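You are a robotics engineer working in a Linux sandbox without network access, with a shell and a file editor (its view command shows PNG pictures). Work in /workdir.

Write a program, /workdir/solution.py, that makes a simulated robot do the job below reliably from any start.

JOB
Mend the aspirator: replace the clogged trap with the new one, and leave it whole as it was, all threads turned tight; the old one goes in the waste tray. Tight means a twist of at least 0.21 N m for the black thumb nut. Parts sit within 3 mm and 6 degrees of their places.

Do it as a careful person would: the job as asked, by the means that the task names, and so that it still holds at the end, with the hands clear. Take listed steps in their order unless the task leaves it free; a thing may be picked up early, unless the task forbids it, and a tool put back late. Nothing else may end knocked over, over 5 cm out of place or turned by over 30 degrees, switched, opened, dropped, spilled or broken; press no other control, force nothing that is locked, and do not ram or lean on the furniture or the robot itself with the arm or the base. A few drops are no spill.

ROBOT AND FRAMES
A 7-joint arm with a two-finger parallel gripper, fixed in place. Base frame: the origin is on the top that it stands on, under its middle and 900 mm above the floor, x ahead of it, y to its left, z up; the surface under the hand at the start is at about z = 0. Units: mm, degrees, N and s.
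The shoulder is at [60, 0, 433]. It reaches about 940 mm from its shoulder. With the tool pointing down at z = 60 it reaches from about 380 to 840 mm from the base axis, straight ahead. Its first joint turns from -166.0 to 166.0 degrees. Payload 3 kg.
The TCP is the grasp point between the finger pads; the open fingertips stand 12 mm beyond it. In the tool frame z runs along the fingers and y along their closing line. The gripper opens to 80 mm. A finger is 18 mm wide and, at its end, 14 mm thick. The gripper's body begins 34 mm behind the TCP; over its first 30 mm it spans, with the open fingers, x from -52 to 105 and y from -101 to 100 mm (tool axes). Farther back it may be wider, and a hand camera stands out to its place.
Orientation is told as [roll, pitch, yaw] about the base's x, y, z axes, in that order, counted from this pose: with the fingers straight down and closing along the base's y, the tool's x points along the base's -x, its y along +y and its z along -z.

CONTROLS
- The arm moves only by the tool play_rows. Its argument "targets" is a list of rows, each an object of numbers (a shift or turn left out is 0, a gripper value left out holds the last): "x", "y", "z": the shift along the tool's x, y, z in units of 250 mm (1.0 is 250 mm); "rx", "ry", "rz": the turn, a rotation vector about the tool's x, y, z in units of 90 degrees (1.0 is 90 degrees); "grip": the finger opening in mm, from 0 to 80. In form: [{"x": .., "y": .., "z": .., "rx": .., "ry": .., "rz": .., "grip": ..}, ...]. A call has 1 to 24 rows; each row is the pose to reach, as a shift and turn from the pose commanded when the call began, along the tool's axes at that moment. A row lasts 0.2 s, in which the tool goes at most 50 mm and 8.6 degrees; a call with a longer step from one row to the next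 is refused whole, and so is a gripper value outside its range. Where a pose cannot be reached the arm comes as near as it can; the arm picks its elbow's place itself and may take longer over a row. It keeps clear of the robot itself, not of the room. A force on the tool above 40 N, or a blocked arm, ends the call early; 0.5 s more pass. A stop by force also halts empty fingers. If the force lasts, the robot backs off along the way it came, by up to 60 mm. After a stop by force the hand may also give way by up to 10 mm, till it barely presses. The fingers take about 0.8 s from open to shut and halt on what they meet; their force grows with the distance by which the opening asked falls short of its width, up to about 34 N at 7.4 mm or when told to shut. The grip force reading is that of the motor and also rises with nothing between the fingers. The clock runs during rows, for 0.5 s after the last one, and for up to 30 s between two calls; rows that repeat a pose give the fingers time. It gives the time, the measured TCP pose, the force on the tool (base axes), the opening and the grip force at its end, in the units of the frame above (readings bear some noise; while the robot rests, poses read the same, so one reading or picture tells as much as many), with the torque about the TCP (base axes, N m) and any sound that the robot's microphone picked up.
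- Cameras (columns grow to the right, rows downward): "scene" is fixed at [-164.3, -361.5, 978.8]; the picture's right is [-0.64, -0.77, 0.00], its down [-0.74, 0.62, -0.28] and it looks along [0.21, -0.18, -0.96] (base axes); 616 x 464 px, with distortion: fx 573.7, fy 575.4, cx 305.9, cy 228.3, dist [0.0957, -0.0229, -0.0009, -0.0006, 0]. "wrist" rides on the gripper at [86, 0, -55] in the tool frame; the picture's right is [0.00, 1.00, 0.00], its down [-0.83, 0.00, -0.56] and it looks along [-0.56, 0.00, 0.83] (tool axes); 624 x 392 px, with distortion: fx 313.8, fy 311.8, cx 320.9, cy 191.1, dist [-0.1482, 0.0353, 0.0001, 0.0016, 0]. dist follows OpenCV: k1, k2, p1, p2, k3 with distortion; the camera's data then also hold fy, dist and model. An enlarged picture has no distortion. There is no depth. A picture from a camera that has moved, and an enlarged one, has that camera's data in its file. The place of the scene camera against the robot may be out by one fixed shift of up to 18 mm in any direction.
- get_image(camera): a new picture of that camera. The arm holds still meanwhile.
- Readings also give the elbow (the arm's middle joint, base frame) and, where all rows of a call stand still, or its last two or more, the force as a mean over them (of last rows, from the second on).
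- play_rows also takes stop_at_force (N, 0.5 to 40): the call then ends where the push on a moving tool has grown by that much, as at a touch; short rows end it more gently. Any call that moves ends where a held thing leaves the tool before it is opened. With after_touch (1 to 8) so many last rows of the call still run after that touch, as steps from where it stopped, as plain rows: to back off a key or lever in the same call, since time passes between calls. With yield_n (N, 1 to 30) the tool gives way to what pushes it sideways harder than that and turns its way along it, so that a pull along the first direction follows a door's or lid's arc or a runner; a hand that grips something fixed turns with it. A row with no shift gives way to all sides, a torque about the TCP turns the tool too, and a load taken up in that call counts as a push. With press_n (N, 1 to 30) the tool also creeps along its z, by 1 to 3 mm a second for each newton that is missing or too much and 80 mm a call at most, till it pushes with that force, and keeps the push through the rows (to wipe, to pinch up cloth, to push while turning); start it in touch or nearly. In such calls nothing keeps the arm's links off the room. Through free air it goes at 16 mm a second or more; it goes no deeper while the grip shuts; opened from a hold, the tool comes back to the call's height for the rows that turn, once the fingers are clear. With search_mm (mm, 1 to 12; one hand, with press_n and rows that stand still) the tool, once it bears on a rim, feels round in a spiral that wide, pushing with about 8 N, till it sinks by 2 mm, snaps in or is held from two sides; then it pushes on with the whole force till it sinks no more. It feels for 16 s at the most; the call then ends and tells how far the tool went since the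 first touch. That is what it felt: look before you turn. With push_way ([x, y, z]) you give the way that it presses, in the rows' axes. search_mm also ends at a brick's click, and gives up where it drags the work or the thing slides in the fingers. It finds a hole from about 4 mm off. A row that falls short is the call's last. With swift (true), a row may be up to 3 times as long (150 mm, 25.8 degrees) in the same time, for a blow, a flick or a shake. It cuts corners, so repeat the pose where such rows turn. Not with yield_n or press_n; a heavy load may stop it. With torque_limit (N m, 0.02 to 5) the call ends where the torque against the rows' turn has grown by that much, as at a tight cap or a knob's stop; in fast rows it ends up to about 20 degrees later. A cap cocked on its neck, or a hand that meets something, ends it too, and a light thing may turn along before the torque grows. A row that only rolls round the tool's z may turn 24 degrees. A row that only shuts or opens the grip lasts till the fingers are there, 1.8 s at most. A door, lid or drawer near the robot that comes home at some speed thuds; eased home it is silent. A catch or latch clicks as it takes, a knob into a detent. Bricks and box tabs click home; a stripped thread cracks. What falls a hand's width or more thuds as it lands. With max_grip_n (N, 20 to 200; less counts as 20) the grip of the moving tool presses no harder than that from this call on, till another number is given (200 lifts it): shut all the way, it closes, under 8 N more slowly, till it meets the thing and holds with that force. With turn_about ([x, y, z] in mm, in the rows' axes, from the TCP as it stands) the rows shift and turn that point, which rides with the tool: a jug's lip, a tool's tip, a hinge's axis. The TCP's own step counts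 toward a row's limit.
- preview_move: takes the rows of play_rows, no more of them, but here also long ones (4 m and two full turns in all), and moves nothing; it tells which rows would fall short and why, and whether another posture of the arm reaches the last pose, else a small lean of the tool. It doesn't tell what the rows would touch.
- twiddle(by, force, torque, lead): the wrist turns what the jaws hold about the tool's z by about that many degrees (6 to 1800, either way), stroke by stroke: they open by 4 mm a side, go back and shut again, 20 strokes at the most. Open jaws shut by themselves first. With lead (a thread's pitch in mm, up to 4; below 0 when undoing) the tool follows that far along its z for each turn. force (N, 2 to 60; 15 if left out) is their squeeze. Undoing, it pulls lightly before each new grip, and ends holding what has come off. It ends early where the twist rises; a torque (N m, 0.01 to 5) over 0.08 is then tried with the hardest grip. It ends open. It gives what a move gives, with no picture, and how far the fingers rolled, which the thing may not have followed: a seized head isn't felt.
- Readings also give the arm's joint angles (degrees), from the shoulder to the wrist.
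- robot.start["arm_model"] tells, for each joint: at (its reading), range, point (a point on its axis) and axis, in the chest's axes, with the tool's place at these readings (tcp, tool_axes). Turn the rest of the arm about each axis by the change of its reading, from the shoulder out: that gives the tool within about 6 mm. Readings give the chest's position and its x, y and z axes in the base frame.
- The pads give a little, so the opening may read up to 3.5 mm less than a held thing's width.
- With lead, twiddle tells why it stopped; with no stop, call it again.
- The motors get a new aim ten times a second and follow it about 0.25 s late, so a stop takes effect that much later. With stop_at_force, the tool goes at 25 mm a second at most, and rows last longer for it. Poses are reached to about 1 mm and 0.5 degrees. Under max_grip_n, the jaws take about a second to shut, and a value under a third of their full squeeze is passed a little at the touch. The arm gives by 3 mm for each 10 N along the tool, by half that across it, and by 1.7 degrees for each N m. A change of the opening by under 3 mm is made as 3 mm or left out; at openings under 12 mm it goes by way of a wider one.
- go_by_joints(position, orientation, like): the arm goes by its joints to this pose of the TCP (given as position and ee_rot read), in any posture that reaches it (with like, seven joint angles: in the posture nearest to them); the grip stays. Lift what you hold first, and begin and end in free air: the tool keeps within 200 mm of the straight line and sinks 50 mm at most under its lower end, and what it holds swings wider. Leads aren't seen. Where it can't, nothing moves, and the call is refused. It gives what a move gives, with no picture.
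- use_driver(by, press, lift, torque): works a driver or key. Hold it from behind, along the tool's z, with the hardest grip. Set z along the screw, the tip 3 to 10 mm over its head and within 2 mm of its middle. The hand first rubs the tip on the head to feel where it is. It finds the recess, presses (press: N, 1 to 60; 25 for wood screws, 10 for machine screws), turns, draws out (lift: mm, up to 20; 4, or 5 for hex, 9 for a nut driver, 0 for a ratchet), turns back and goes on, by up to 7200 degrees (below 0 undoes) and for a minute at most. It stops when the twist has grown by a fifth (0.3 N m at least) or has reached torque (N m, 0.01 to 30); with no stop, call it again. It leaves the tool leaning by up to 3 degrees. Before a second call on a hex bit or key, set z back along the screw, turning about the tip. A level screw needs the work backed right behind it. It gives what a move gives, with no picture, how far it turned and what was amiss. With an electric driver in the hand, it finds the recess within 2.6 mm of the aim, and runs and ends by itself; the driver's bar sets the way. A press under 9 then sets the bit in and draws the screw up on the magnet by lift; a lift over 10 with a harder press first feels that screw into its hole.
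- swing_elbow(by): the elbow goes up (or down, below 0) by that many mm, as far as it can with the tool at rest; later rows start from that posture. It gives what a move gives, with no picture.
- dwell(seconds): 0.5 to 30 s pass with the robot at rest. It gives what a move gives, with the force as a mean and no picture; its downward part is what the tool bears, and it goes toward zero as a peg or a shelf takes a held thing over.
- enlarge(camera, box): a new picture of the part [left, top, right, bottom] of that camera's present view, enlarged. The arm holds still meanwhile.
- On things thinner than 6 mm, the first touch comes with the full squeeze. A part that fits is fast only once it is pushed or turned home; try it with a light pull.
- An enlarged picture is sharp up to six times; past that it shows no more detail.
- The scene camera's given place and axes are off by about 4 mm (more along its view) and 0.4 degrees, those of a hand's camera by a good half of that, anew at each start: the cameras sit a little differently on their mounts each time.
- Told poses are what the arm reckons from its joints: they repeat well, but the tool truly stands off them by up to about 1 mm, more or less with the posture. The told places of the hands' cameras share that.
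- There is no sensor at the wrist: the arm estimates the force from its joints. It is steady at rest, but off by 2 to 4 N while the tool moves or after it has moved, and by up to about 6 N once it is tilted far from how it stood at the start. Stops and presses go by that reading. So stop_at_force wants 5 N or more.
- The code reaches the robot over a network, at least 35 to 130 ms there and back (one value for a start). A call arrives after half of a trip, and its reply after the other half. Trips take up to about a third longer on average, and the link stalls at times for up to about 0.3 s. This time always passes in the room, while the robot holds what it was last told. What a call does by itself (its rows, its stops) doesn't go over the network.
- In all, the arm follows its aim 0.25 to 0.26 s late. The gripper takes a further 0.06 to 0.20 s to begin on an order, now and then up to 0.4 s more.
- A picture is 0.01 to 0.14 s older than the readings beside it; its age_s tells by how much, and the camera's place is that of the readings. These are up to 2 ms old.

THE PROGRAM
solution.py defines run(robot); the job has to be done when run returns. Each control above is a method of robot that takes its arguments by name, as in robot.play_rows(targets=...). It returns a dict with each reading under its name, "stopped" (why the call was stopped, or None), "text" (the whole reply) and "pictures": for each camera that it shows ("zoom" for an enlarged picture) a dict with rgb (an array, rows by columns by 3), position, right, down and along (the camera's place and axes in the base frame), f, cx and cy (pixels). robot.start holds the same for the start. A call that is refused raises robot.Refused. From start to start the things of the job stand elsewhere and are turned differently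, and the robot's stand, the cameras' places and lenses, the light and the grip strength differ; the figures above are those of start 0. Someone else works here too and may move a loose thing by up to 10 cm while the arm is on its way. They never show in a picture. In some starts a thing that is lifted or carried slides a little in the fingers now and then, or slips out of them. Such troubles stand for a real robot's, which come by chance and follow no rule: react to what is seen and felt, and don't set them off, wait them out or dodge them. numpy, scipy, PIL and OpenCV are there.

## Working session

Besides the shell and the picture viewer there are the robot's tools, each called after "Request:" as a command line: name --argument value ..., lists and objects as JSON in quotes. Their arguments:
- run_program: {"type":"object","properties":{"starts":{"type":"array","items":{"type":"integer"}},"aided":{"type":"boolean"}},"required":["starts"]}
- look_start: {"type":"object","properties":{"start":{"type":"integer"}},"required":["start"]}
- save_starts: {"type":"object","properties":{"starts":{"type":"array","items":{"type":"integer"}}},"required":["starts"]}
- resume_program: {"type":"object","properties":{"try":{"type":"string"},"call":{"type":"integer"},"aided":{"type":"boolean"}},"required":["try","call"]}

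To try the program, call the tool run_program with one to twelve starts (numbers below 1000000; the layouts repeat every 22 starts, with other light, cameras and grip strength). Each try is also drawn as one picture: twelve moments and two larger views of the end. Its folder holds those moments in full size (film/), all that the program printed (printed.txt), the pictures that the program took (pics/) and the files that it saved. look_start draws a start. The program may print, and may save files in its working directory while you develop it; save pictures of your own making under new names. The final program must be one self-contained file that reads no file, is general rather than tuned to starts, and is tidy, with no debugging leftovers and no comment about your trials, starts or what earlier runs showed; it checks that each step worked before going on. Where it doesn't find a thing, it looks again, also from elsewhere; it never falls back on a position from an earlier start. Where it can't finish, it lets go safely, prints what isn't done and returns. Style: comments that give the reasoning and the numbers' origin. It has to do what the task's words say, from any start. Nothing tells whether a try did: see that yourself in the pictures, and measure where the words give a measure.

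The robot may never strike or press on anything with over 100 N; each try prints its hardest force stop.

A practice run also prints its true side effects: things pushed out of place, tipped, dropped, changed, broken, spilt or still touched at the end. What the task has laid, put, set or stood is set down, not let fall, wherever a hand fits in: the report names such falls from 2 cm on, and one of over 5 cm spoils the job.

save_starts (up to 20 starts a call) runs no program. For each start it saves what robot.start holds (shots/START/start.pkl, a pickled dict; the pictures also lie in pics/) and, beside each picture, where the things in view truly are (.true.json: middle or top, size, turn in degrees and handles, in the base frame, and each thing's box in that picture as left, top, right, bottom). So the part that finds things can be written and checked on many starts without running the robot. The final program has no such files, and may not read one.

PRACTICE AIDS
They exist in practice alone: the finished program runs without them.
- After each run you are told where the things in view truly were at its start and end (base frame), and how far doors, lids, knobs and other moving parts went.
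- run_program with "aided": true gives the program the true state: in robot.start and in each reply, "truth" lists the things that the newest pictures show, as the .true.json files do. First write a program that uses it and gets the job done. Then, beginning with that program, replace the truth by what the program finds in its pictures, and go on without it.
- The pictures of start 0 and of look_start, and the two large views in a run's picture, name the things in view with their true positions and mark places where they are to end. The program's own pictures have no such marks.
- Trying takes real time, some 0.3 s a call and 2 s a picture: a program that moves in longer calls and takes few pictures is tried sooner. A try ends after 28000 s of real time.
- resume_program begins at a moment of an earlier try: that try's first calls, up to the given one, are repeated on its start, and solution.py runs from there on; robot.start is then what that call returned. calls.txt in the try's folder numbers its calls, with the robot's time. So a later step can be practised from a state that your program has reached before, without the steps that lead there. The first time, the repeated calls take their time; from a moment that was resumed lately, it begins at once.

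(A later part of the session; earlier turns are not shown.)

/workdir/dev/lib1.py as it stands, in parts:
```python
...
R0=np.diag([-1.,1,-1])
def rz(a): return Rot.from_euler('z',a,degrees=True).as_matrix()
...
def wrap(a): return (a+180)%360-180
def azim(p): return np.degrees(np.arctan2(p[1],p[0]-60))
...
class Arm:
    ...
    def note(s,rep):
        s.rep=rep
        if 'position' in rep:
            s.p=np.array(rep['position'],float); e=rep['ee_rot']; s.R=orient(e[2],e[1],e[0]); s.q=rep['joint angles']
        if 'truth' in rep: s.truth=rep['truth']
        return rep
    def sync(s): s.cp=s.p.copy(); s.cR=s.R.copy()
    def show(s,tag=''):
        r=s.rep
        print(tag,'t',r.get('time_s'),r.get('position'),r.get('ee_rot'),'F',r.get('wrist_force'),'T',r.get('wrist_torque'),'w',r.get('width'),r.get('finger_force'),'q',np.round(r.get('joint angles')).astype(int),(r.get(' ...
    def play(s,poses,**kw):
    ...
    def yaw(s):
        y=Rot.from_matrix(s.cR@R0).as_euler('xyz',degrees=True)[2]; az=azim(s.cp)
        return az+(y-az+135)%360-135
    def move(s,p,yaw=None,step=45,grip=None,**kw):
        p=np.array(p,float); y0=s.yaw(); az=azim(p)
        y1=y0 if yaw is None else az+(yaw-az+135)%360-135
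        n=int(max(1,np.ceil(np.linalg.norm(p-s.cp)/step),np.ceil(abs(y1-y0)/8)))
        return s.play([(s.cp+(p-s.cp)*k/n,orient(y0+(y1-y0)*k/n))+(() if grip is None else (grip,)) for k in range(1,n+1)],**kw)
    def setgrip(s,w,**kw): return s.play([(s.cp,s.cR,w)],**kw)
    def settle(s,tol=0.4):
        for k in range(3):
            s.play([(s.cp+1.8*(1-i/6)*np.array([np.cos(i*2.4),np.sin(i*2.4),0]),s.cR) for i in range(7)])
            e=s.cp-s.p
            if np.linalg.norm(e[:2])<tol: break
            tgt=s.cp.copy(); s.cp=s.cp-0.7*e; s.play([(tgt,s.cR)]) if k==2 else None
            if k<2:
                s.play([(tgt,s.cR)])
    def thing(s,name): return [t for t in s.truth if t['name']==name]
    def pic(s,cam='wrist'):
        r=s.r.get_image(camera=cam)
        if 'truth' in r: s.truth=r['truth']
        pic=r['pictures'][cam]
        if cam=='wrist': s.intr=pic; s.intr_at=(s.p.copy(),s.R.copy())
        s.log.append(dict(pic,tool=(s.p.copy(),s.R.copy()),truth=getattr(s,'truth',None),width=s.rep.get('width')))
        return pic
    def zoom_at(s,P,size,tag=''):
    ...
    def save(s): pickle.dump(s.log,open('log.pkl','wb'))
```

View /workdir/dev/t1.png

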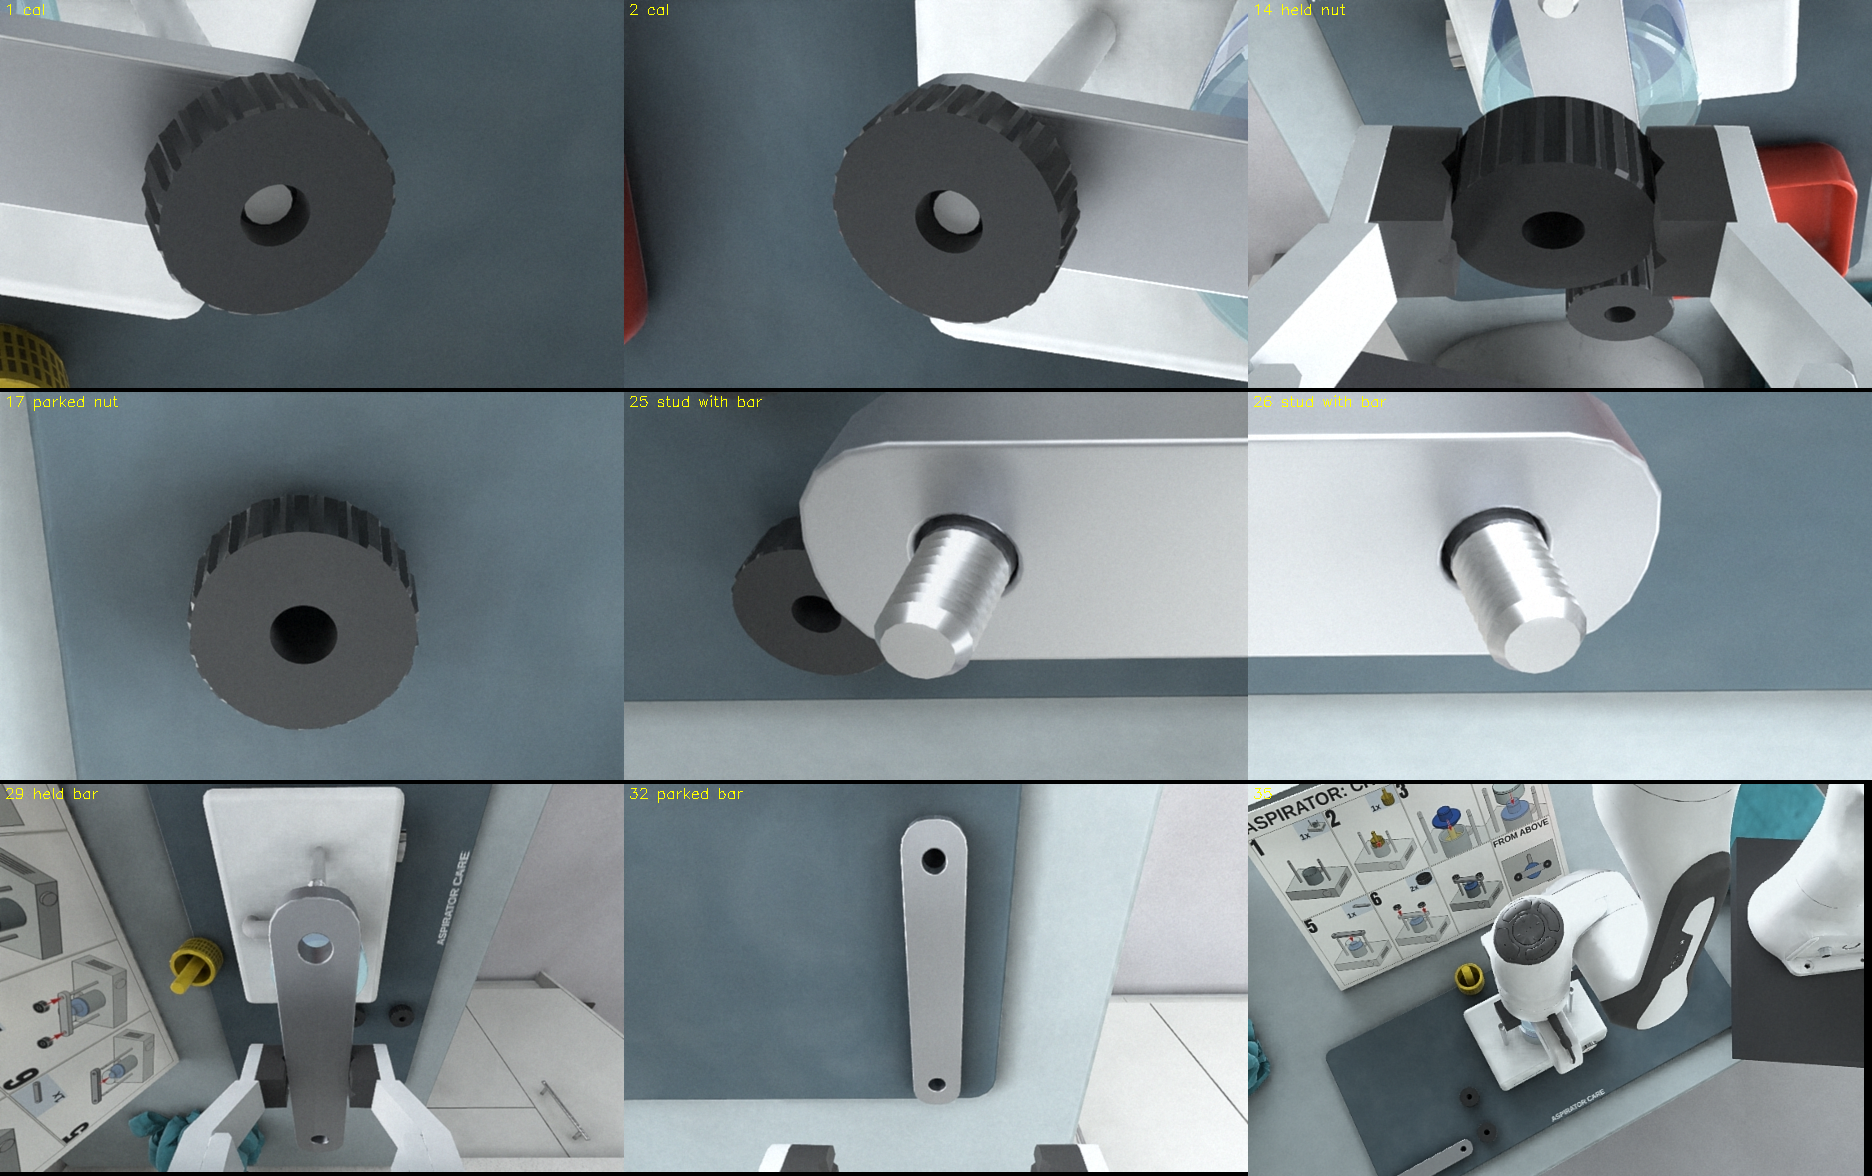

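View /workdir/dev/t.png

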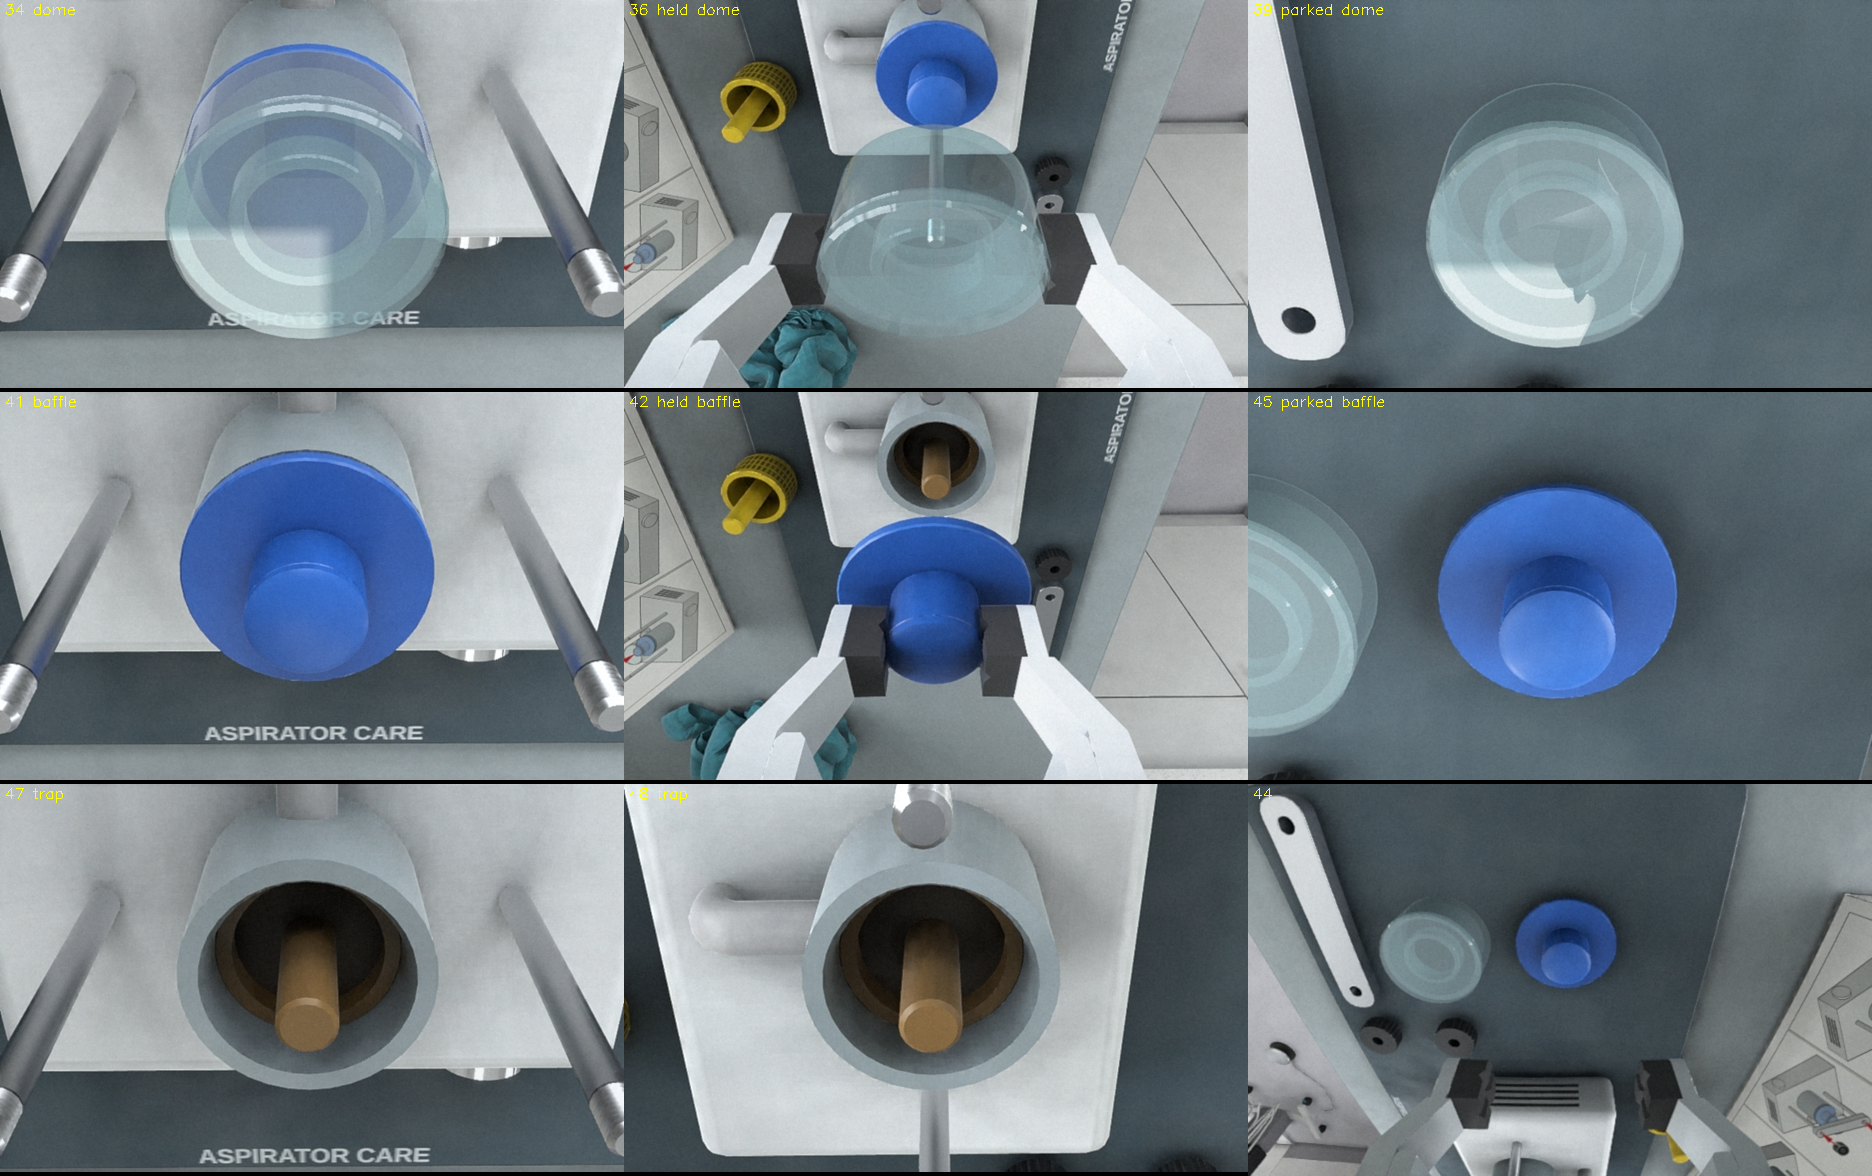

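```bash
cd /workdir; cat > dev/e5.py <<'E'
def run(robot):
    A=Arm(robot); t0=time.time()
    import os
    try: job(A,robot)
    finally: A.save(); print('real',time.time()-t0)
def job(A,robot):
    c=np.array([435.,183,0]); byaw=-148
    if 'wrist' not in robot.start.get('pictures',{}): robot.start.setdefault('pictures',{})['wrist']=A.pic()
    B=lambda x,y,z: c+rz(byaw)@np.array([x,y,z],float)
    out=byaw+180
    def T(name): A.pic(); print('   ',[(t['name'],t['centre'],t['yaw'],t['tilt']) for t in A.truth if name in t['name']])
    def down(z,f=7):
        A.move([A.cp[0],A.cp[1],z],step=5,stop_at_force=f); A.show('down')
    def up(z): A.move([A.cp[0],A.cp[1],z])
    A.move(B(0,0,135),out,grip=30); A.settle(); down(114.5); A.zoom_at(B(0,0,100),70,'old open'); A.setgrip(0); A.show('old'); A.move(A.cp+[0,0,50],step=10); up(220); A.zoom_at(A.p-[0,0,25],80,'held old')
    tray=np.array([272.,20,12]); taz=azim(tray)
    Rt=lambda t: rz(taz)@Rot.from_euler('y',t,degrees=True).as_matrix()@R0
    y0=A.yaw(); p0=A.cp; p1=tray+[15,0,170]
    A.play([(p0+(p1-p0)*k/8, rz((y0-taz)*(1-k/8))@Rt(14*k/8)) for k in range(1,9)]); A.show('tray'); A.pic()
    p0=A.cp; A.play([(p0-[0,0,30*k],A.cR) for k in range(1,4)]); A.show('tray')
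    p0=A.cp; A.play([(p0-[0,0,5*k],A.cR) for k in range(1,7)],stop_at_force=7); A.show('tray'); A.pic(); A.setgrip(40); T('trap'); A.pic('scene')
    p0=A.cp; A.play([(p0+[0,0,40*k],A.cR) for k in range(1,5)]); T('trap')
    p0=A.cp; p1=np.array([552,104,220.]); A.play([(p0+(p1-p0)*k/8, Rt(14*(1-k/8))) for k in range(1,9)])
    A.move([552,104,150],byaw); A.pic(); A.zoom_at([552,104,40],80,'new')
    A.move([552,104,90],grip=30); A.settle(); down(68); A.setgrip(0); A.show('new'); up(220); A.zoom_at(A.p-[0,0,25],80,'held new')
    A.move(B(0,0,220),out); A.move(B(0,0,170)); A.settle(); A.zoom_at(A.p-[0,0,25],80,'held new'); down(105); A.setgrip(30); up(200); T('trap'); A.zoom_at(B(0,0,100),80,'new in')
    def fetch(P,yaw,z,w,name,size,zin,zlo):
        A.move(B(*P,200),yaw,grip=w); A.move(B(*P,z+20)); A.settle(); A.move(B(*P,z),step=10); A.setgrip(0); A.show(name); up(200); A.move(B(0,0,200),out); A.move(B(0,0,zin)); A.settle(); A.zoom_at(A.p-[0,0,8],size,'held '+name); down(zlo); A.setgrip(w); up(200); T(name); A.zoom_at(B(0,0,zlo),size,name+' in')
    fetch((-215,40),out+180,35,50,'baffle',80,150,110)
    fetch((-215,-35),out+180,27,80,'dome',90,155,112)
    fetch((-235,-105),out,21.5,50,'bar',150,175,135)
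    for P,n in (((-140,-100),B(-54,0,0)),((-140,-40),B(54,0,0))):
        A.move(B(*P,200),out+180,grip=50); A.move(B(*P,43)); A.settle(); A.move(B(*P,23),step=10); A.setgrip(0); A.show('nut'); up(200)
        az=azim(n); A.move(n+[0,0,200],az+177); A.move(n+[0,0,176]); A.settle(); A.zoom_at(A.p-[0,0,8],50,'held nut'); down(155); T('nut')
        A.move(A.cp+[0,0,1]);A.show('eased')
        for k in range(8):
            rows=[dict(grip=0)]+[dict(rz=24*j/90) for j in range(1,12)]+[dict(rz=264/90,grip=38)]+[dict(rz=24*j/90) for j in range(10,-1,-1)]
            A.note(robot.play_rows(targets=rows)); A.show('stroke'); A.move(A.cp-[0,0,0.92])
            if k in(0,1,7): T('nut')
        if P[1]==-100:
            A.setgrip(0)
            for k in range(40):
                A.play([(A.cp,rz(-8)@A.cR)]); print(A.rep['ee_rot'][2],A.rep['wrist_torque'][2],A.rep['wrist_force'][2],A.rep['stopped'],end=' | ')
                if A.rep['wrist_torque'][2]>0.55 or A.yaw()-az<-95: break
            print(); T('nut')
            A.setgrip(45)
        else:
            A.note(robot.twiddle(by=720,lead=1.25,torque=0.3)); print(A.rep['text']); A.sync(); T('nut')
        up(200)
E
cat dev/lib1.py dev/e5.py > solution.py
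```

```text
(no output)
```

Request:
resume_program --try "008_start4" --call 167 --aided true

```text
start 4: the program ran to its end; ended at 626 s after 215 calls; force stops 2, the hardest at 43 N; side effects: none; picture: runs/009_start4/film.png
truly, at the start (base frame, mm): new trap middle [552.0, 104.0, 40.0], turned 171.0 degrees; blue baffle middle [435.0, 183.0, 107.0], turned -148.0 degrees; clear dome middle [435.0, 183.0, 117.0], turned -148.0 degrees; clamp bar middle [435.0, 183.0, 136.0], turned -148.0 degrees; black thumb nut middle [481.0, 212.0, 149.0], turned -148.0 degrees; black thumb nut middle [390.0, 154.0, 149.0], turned -148.0 degrees; suction waste top [272.0, 20.0, 12.0], turned -148.0 degrees; leaflet middle [627.0, -58.0, 133.0], turned -149.0 degrees; waste tray middle [272.0, 20.0, 22.0], turned -148.0 degrees
truly, at the end (base frame, mm): new trap middle [552.0, 104.0, 40.0], turned 171.0 degrees; blue baffle middle [640.0, 261.0, 24.0], turned 48.0 degrees; clear dome middle [434.0, 183.0, 113.0], turned -148.0 degrees; clamp bar middle [435.0, 183.0, 132.0], turned -148.0 degrees; black thumb nut middle [481.0, 212.0, 149.0], turned -163.0 degrees; black thumb nut middle [390.0, 154.0, 149.0], turned 145.0 degrees; clogged trap middle [283.0, 19.0, 44.0], turned -167.0 degrees; suction waste top [272.0, 20.0, 12.0], turned -148.0 degrees; aspirator middle [439.0, 177.0, 81.0], turned -148.0 degrees; aspirator board middle [435.0, 183.0, 4.0], turned -148.0 degrees; waste tray middle [272.0, 20.0, 22.0], turned -148.0 degrees; leaflet middle [627.0, -58.0, 133.0], turned -149.0 degrees
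l changed by as much as was asked; the commanded pos 
    [('black thumb nut', [481.0, 212.0, 149.0], -163.0, 0), ('black thumb nut', [390.0, 155.0, 161.0], 45.0, 0)]
eased t 543.9 [389.6, 154.7, 168.6] [0.0, -0.1, -158.0] F [0.6, 1.4, 1.8] T [0.03, 0.07, 0.03] w 27.1 43.7 q [-109  -10  141  160   28   13 -197]  
stroke t 549.6 [389.5, 154.9, 168.4] [-0.1, 0.1, -157.5] F [0.8, 0.5, 2.1] T [0.07, 0.26, 0.06] w 38.2 0.0 q [-107  -10  140  160   31   13 -199]  
    [('black thumb nut', [481.0, 212.0, 149.0], -163.0, 0), ('black thumb nut', [390.0, 154.0, 156.0], 146.0, 0)]
stroke t 556.2 [389.6, 154.1, 167.7] [0.0, 0.1, -157.5] F [1.7, 1.6, 1.5] T [-0.11, 0.15, 0.0] w 38.4 0.0 q [-107  -11  140  160   31   13 -200]  
    [('black thumb nut', [481.0, 212.0, 149.0], -163.0, 0), ('black thumb nut', [390.0, 154.0, 155.0], -113.0, 0)]
stroke t 562.9 [389.5, 154.6, 166.9] [-0.1, 0.0, -157.4] F [1.2, 0.3, 2.5] T [-0.1, 0.25, -0.19] w 38.0 0.1 q [-107  -11  140  160   32   13 -200]  
stroke t 569.5 [389.4, 154.7, 166.0] [0.1, 0.0, -157.5] F [1.6, 1.3, 1.9] T [-0.1, 0.23, 0.0] w 37.7 0.1 q [-106  -11  140  160   33   13 -201]  
stroke t 576.6 [389.3, 154.7, 165.2] [-0.2, 0.0, -157.8] F [2.2, 1.3, 2.2] T [-0.17, 0.29, -0.01] w 38.0 0.0 q [-107  -12  140  160   34   14 -202]  
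stroke t 583.3 [389.4, 154.7, 164.2] [0.1, 0.1, -157.4] F [2.2, 0.9, 1.9] T [-0.02, 0.33, 0.13] w 38.0 0.1 q [-106  -12  140  160   35   13 -202]  
stroke t 589.8 [389.1, 153.8, 163.4] [-0.1, 0.0, -157.7] F [0.7, 0.1, -0.1] T [0.08, 0.05, 0.03] w 37.7 0.0 q [-107  -12  140  160   36   13 -203]  
stroke t 596.3 [389.2, 154.7, 162.6] [-0.1, -0.1, -157.2] F [1.5, 0.8, 0.7] T [-0.11, 0.27, 0.03] w 37.7 0.1 q [-106  -12  140  160   36   14 -204]  
    [('black thumb nut', [481.0, 212.0, 149.0], -163.0, 0), ('black thumb nut', [390.0, 154.0, 150.0], 129.0, 0)]
time_s: 625.4
position: [389.6, 154.4, 160.5]
ee_rot: [0.0, -0.1, 76.6]
wrist_force: [0.8, 0.5, 0.9]
mean force: [0.72, 0.35, 0.78]
wrist_torque: [-0.02, 0.17, 0.06]
width: 43.5
finger_force: 0.0
joint angles: [-79.4, -25.5, 118.6, 155.8, 64.5, 24.9, -97.1]
elbow: [100.0, 182.0, 701.0]
chest position: [-0.0, -0.1, 432.9]
chest axes: [[1.0, 0.0, 0.0], [0.0, 1.0, 0.0], [0.0, 0.0, 1.0]]
stops so far: 2, the hardest at 43 N
fingers rolled: 353.0
strokes: 4
stopped: the twist at the wrist rose to the torque asked for
    [('black thumb nut', [481.0, 212.0, 149.0], -163.0, 0), ('black thumb nut', [390.0, 154.0, 149.0], 145.0, 0)]
real 717.3272304534912
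```

```bash
cd /workdir; cat $(ls -d runs/* | tail -1)/printed.txt | sed 's/stopped in row.*/STOP/' | cut -c1-1500
```

```text
down t 281.2 [435.2, 182.7, 113.7] [0.1, 0.1, 32.0] F [0.1, 1.3, 2.4] T [-0.03, 0.16, 0.19] w 29.9 0.1 q [ 11  24  10 149 -26   9  13]  
old t 282.4 [435.2, 182.7, 113.9] [0.1, 0.0, 32.0] F [0.0, 1.4, 2.6] T [-0.03, 0.15, 0.19] w 11.7 44.0 q [ 11  24  10 149 -26   9  13]  
tray t 288.1 [287.2, 19.2, 181.3] [0.0, 14.0, 5.5] F [1.5, 2.2, 0.7] T [-0.22, 0.37, -0.01] w 12.0 44.1 q [-55 -26  79 174  50  39 -34]  
tray t 289.6 [287.2, 19.4, 91.0] [0.0, 14.0, 5.5] F [0.3, -0.7, -0.8] T [0.1, 0.08, 0.25] w 12.0 43.8 q [-109  -31  139  164   78   26  -54]  
tray t 291.3 [287.0, 19.1, 72.5] [0.0, 14.0, 5.5] F [1.2, -0.4, -1.4] T [0.06, 0.2, -0.05] w 12.0 43.9 q [-112  -36  142  161   84   28  -59] STOP
    [('new trap', [552.0, 104.0, 40.0], 171.0, 0), ('clogged trap', [283.0, 19.0, 44.0], -167.0, 0)]
    [('new trap', [552.0, 104.0, 40.0], 171.0, 0), ('clogged trap', [283.0, 19.0, 44.0], -167.0, 0)]
down t 313.6 [551.4, 104.9, 93.1] [2.9, -1.7, -152.0] F [1.9, 0.8, 1.0] T [-0.04, 0.36, 0.17] w 29.9 0.1 q [-148  -35  165  132   19   16 -208]  
new t 314.8 [551.4, 104.9, 93.1] [2.9, -1.7, -152.0] F [1.9, 0.8, 1.1] T [-0.06, 0.36, 0.18] w 0.0 34.2 q [-148  -35  165  132   19   16 -208]  
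down t 333.8 [434.9, 179.0, 111.0] [-3.1, 2.0, 28.0] F [1.7, 0.8, 0.3] T [0.05, 0.16, -0.01] w 0.0 0.0 q [-113  -30  149  146   47   16  -35] STOP
    [('new trap', [552.0, 104.0, 40.0], 171.0, 0)]
baffle t 346.6 [638.2, 262.9, 34.0] [-0.2, -0.3, -148.0] F [1.1, -0.2, 1.1] T [-0.05, 0.24, 0.1] w 25.1 43.7 q [-135  -58  160   98   35   31 -209]  
down t 363.8 [435.0, 183.4, 109.4] [-0.2, 0.1, 32.3] F [1.7, 0.5, 2.0] T [-0.09, 0.22, 0.24] w 0.0 33.8 q [-92 -41 131 142  76  31 -58]  
    [('blue baffle', [639.0, 262.0, 24.0], 48.0, 0)]
dome t 377.4 [598.6, 326.3, 27.2] [0.1, 0.1, -148.3] F [-1.7, -0.7, 7.1] T [-0.14, 0.01, -0.15] w 58.0 43.8 q [-129  -58  161   99   34   29 -202]  
down t 389.3 [434.7, 183.0, 118.0] [0.3, 0.1, 31.9] F [1.2, 0.3, 0.6] T [-0.08, 0.18, 0.06] w 58.0 44.0 q [-92 -39 130 143  73  30 -57] STOP
    [('clear dome', [434.0, 182.0, 113.0], -148.0, 0)]
bar t 398.7 [578.3, 396.2, 21.6] [0.3, 0.1, 31.9] F [1.0, -0.8, 1.6] T [0.14, -0.01, 0.18] w 23.2 44.8 q [-106  -71  139   90   63   45  -27]  
down t 406.6 [434.8, 183.1, 166.3] [0.3, 0.1, 31.9] F [0.7, -0.1, 3.4] T [0.0, 0.24, -0.04] w 23.2 44.4 q [-83 -32 119 147  62  32 -49] STOP
    [('clamp bar', [436.0, 183.0, 132.0], -147.0, 0)]
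nut t 425.4 [500.7, 341.3, 22.9] [0.0, -0.1, -147.7] F [0.9, -0.1, 1.7] T [0.01, 0.15, 0.06] w 27.1 44.2 q [-122  -51  164  114   38   20 -201]  
down t 436.3 [480.5, 212.0, 165.9] [-0.1, 0.1, -156.4] F [0.2, 0.2, 2.8] T [0.12, 0.22, 0.3] w 26.9 44.4 q [-115  -23  147  141   33   23 -200] STOP
    [('black thumb nut', [481.0, 212.0, 156.0], 46.0, 0), ('black thumb nut', [533.0, 291.0, 16.0], 56.0, 0)]
eased t 437.1 [480.5, 212.0, 165.9] [-0.1, 0.1, -156.4] F [1.3, 0.5, -0.8] T [0.12, 0.21, 0.31] w 26.9 43.7 q [-115  -23  147  141   33   23 -200]  
stroke t 442.7 [481.4, 212.1, 166.9] [0.1, -0.1, -156.0] F [1.5, -0.4, 1.8] T [0.0, 0.09, -0.03] w 38.0 0.0 q [-114  -23  146  140   33   24 -201]  
    [('black thumb nut', [481.0, 212.0, 156.0], 145.0, 0), ('black thumb nut', [533.0, 291.0, 16.0], 56.0, 0)]
stroke t 449.3 [481.0, 211.9, 165.8] [0.0, 0.0, -155.9] F [0.0, -0.1, 2.5] T [0.11, 0.19, 0.09] w 38.2 0.1 q [-114  -23  146  140   34   24 -201]  
    [('black thumb nut', [481.0, 212.0, 155.0], -118.0, 0), ('black thumb nut', [533.0, 291.0, 16.0], 56.0, 0)]
stroke t 456.0 [480.8, 212.0, 165.9] [-0.2, 0.0, -155.9] F [0.8, 0.5, 2.0] T [-0.03, -0.01, -0.02] w 37.7 0.0 q [-113  -24  145  140   35   24 -202]  
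stroke t 462.5 [480.8, 211.7, 164.3] [0.1, 0.0, -155.8] F [2.3, 1.1, 1.0] T [-0.12, 0.25, 0.01] w 38.0 0.1 q [-112  -24  144  140   36   24 -203]  
stroke t 469.0 [480.9, 212.0, 163.5] [-0.1, 0.0, -155.9] F [2.0, -0.3, 1.1] T [0.08, 0.42, 0.13] w 37.7 0.0 q [-111  -24  144  140   37   24 -204]  
stroke t 475.5 [481.2, 212.0, 162.3] [0.0, 0.0, -155.7] F [0.6, -0.5, 1.5] T [0.01, 0.22, 0.08] w 38.0 0.0 q [-112  -25  144  140   37   24 -204]  
stroke t 482.0 [481.3, 211.8, 161.4] [-0.1, 0.0, -155.7] F [2.0, -1.4, 2.2] T [0.09, 0.41, -0.08] w 38.2 0.1 q [-111  -25  144  140   38   24 -204]  
stroke t 488.7 [481.0, 211.4, 160.4] [0.0, -0.1, -155.8] F [0.8, -1.3, 0.7] T [0.05, 0.26, -0.03] w 38.0 0.0 q [-111  -25  143  140   38   24 -205]  
    [('black thumb nut', [481.0, 212.0, 150.0], 117.0, 0), ('black thumb nut', [533.0, 291.0, 16.0], 56.0, 0)]
-164.1 -0.05 1.4 None | -172.3 0.11 2.1 None | 179.9 -0.02 1.3 None | 171.7 0.09 1.2 None | 164.0 0.2 2.5 None | 155.7 0.0 1.5 None | 147.9 0.01 0.3 None | 139.6 -0.02 2.2 None | 131.7 -0.11 2.1 None | 123.6 0.08 3.6 None | 115.8 -0.11 1.4 None | 107.6 -0.02 1.3 None | 99.9 0.05 1.8 None | 91.7 0.06 1.4 None | 83.7 0.08 2.0 None | 76.0 0.13 0.0 None | 67.7 0.05 0.6 None | 59.9 0.17 0.9 None | 51.8 -0.06 1.4 None | 43.8 -0.05 1.8 None | 35.6 -0.09 0.9 None | 27.8 -0.02 2.4 None | 19.5 -0.02 1.1 None | 11.8 -0.08 1.4 None | 3.6 -0.05 3.6 None | -4.1 0.04 2.2 None | -12.1 -0.01 -3.0 None | -20.4 0.07 -1.1 None | -28.2 -0.09 -1.3 None | -36.3 0.02 -2.9 None | -44.3 0.12 -2.2 None | -52.5 0.05 -0.7 None | -60.2 0.07 -2.6 None | -68.1 0.17 -2.0 None | -76.3 0.0 -3.6 None | 
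    [('black thumb nut', [481.0, 212.0, 149.0], -163.0, 0), ('black thumb nut', [533.0, 291.0, 16.0], 56.0, 0)]
nut t 536.0 [532.5, 291.5, 23.4] [0.0, 0.1, -147.9] F [2.1, 0.0, 2.2] T [-0.01, 0.24, 0.02] w 27.1 43.8 q [-127  -51  164  115   41   20 -209]  
down t 543.1 [389.8, 155.0, 167.6] [0.0, -0.1, -157.9] F [-0.6, -0.4, 5.0] T [0.05, 0.02, 0.08] w 27.1 43.8 q [-109  -10  142  160   29   13 -197] STOP
    [('black thumb nut', [481.0, 212.0, 149.0], -163.0, 0), ('black thumb nut', [390.0, 155.0, 161.0], 45.0, 0)]
eased t 543.9 [389.6, 154.7, 168.6] [0.0, -0.1, -158.0] F [0.6, 1.4, 1.8] T [0.03, 0.07, 0.03] w 27.1 43.7 q [-109  -10  141  160   28   13 -197]  
stroke t 549.6 [389.5, 154.9, 168.4] [-0.1, 0.1, -157.5] F [0.8, 0.5, 2.1] T [0.07, 0.26, 0.06] w 38.2 0.0 q [-107  -10  140  160   31   13 -199]  
    [('black thumb nut', [481.0, 212.0, 149.0], -163.0, 0), ('black thumb nut', [390.0, 154.0, 156.0], 146.0, 0)]
stroke t 556.2 [389.6, 154.1, 167.7] [0.0, 0.1, -157.5] F [1.7, 1.6, 1.5] T [-0.11, 0.15, 0.0] w 38.4 0.0 q [-107  -11  140  160   31   13 -200]  
    [('black thumb nut', [481.0, 212.0, 149.0], -163.0, 0), ('black thumb nut', [390.0, 154.0, 155.0], -113.0, 0)]
stroke t 562.9 [389.5, 154.6, 166.9] [-0.1, 0.0, -157.4] F [1.2, 0.3, 2.5] T [-0.1, 0.25, -0.19] w 38.0 0.1 q [-107  -11  140  160   32   13 -200]  
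stroke t 569.5 [389.4, 154.7, 166.0] [0.1, 0.0, -157.5] F [1.6, 1.3, 1.9] T [-0.1, 0.23, 0.0] w 37.7 0.1 q [-106  -11  140  160   33   13 -201]  
stroke t 576.6 [389.3, 154.7, 165.2] [-0.2, 0.0, -157.8] F [2.2, 1.3, 2.2] T [-0.17, 0.29, -0.01] w 38.0 0.0 q [-107  -12  140  160   34   14 -202]  
stroke t 583.3 [389.4, 154.7, 164.2] [0.1, 0.1, -157.4] F [2.2, 0.9, 1.9] T [-0.02, 0.33, 0.13] w 38.0 0.1 q [-106  -12  140  160   35   13 -202]  
stroke t 589.8 [389.1, 153.8, 163.4] [-0.1, 0.0, -157.7] F [0.7, 0.1, -0.1] T [0.08, 0.05, 0.03] w 37.7 0.0 q [-107  -12  140  160   36   13 -203]  
stroke t 596.3 [389.2, 154.7, 162.6] [-0.1, -0.1, -157.2] F [1.5, 0.8, 0.7] T [-0.11, 0.27, 0.03] w 37.7 0.1 q [-106  -12  140  160   36   14 -204]  
    [('black thumb nut', [481.0, 212.0, 149.0], -163.0, 0), ('black thumb nut', [390.0, 154.0, 150.0], 129.0, 0)]
time_s: 625.4
position: [389.6, 154.4, 160.5]
ee_rot: [0.0, -0.1, 76.6]
wrist_force: [0.8, 0.5, 0.9]
mean force: [0.72, 0.35, 0.78]
wrist_torque: [-0.02, 0.17, 0.06]
width: 43.5
finger_force: 0.0
joint angles: [-79.4, -25.5, 118.6, 155.8, 64.5, 24.9, -97.1]
elbow: [100.0, 182.0, 701.0]
chest position: [-0.0, -0.1, 432.9]
chest axes: [[1.0, 0.0, 0.0], [0.0, 1.0, 0.0], [0.0, 0.0, 1.0]]
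stops so far: 2, the hardest at 43 N
fingers rolled: 353.0
strokes: 4
stopped: the twist at the wrist rose to the torque asked for
    [('black thumb nut', [481.0, 212.0, 149.0], -163.0, 0), ('black thumb nut', [390.0, 154.0, 149.0], 145.0, 0)]
real 717.3272304534912
```

```bash
cd /workdir; cat >> dev/lib1.py <<'E'
def posture(p,yaw,tilt=0):
    az=azim(p); t=np.radians(tilt); r=np.hypot(p[0]-60,p[1])+207*np.sin(t)-88*np.cos(t); h=p[2]+207*np.cos(t)+88*np.sin(t)-433
    L1,L2=np.hypot(316,82.5),np.hypot(384,82.5); D=np.hypot(r,h)
    g=np.degrees(np.arccos(np.clip((L1**2+L2**2-D**2)/(2*L1*L2),-1,1))); j4=180+26.75-g
    a=np.degrees(np.arccos(np.clip((L1**2+D**2-L2**2)/(2*L1*D),-1,1)))
    j2=90-np.degrees(np.arctan2(h,r))-a-14.63
    return [float(v) for v in (az,j2,0,j4,0,180-j2-j4+tilt,(az-yaw+225)%360-225)]
E
cat > dev/e6.py <<'E'
def run(robot):
    A=Arm(robot); t0=time.time()
    try: job(A,robot)
    finally: A.save(); print('real',time.time()-t0)
def job(A,robot):
    nuts=[np.array(t['centre']) for t in A.thing('black thumb nut')]
    for i,n in enumerate(nuts):
        az=azim(n); p=n+[0,0,80]; yw=az+45
        like=posture(p,yw); A.note(robot.go_by_joints(position=[float(v) for v in p],orientation=[0,0,float(wrap(yw))],like=like)); A.sync(); A.show('gbj'); print(np.round(like),p)
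        A.move([n[0],n[1],170],yw,grip=45); A.settle(); A.move([n[0],n[1],156],step=15); A.setgrip(0); A.show('nut')
        o=[]
        for k in range(8):
            A.play([(A.cp,rz(6)@A.cR)]); o.append((round(wrap(A.rep['ee_rot'][2]-yw),1),A.rep['wrist_torque'][2]))
        print(o); o=[]
        if i==0:
          for k in range(45):
            A.play([(A.cp,rz(-4)@A.cR)]); o.append((round(wrap(A.rep['ee_rot'][2]-yw),1),A.rep['wrist_torque'][2]))
            if 'sound' in A.rep['text'] or 'crack' in A.rep['text']: print(A.rep['text']); 
          print(' '.join(f'{a}:{b}' for a,b in o)); A.pic(); print(A.thing('black thumb nut')[i], n, A.thing('clamp bar')[0]['yaw'])
        else:
          for tl in (0.25,0.35,0.45):
            y0=A.yaw(); A.note(robot.play_rows(targets=[dict(rz=3*j/90) for j in range(1,25)],torque_limit=tl)); A.show('lim'); print(A.rep['stopped'], wrap(A.rep['ee_rot'][2]-yw)); A.sync()
            A.note(robot.dwell(seconds=1)); print(A.rep['wrist_torque']);  A.pic(); print(A.thing('black thumb nut')[i]['yaw']-A.thing('clamp bar')[0]['yaw'])
            A.setgrip(38); print(A.rep['wrist_torque']); A.setgrip(0)
        A.setgrip(45); A.move(A.cp+[0,0,70])
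E
cat dev/lib1.py dev/e6.py > solution.py
```

```text
(no output)
```

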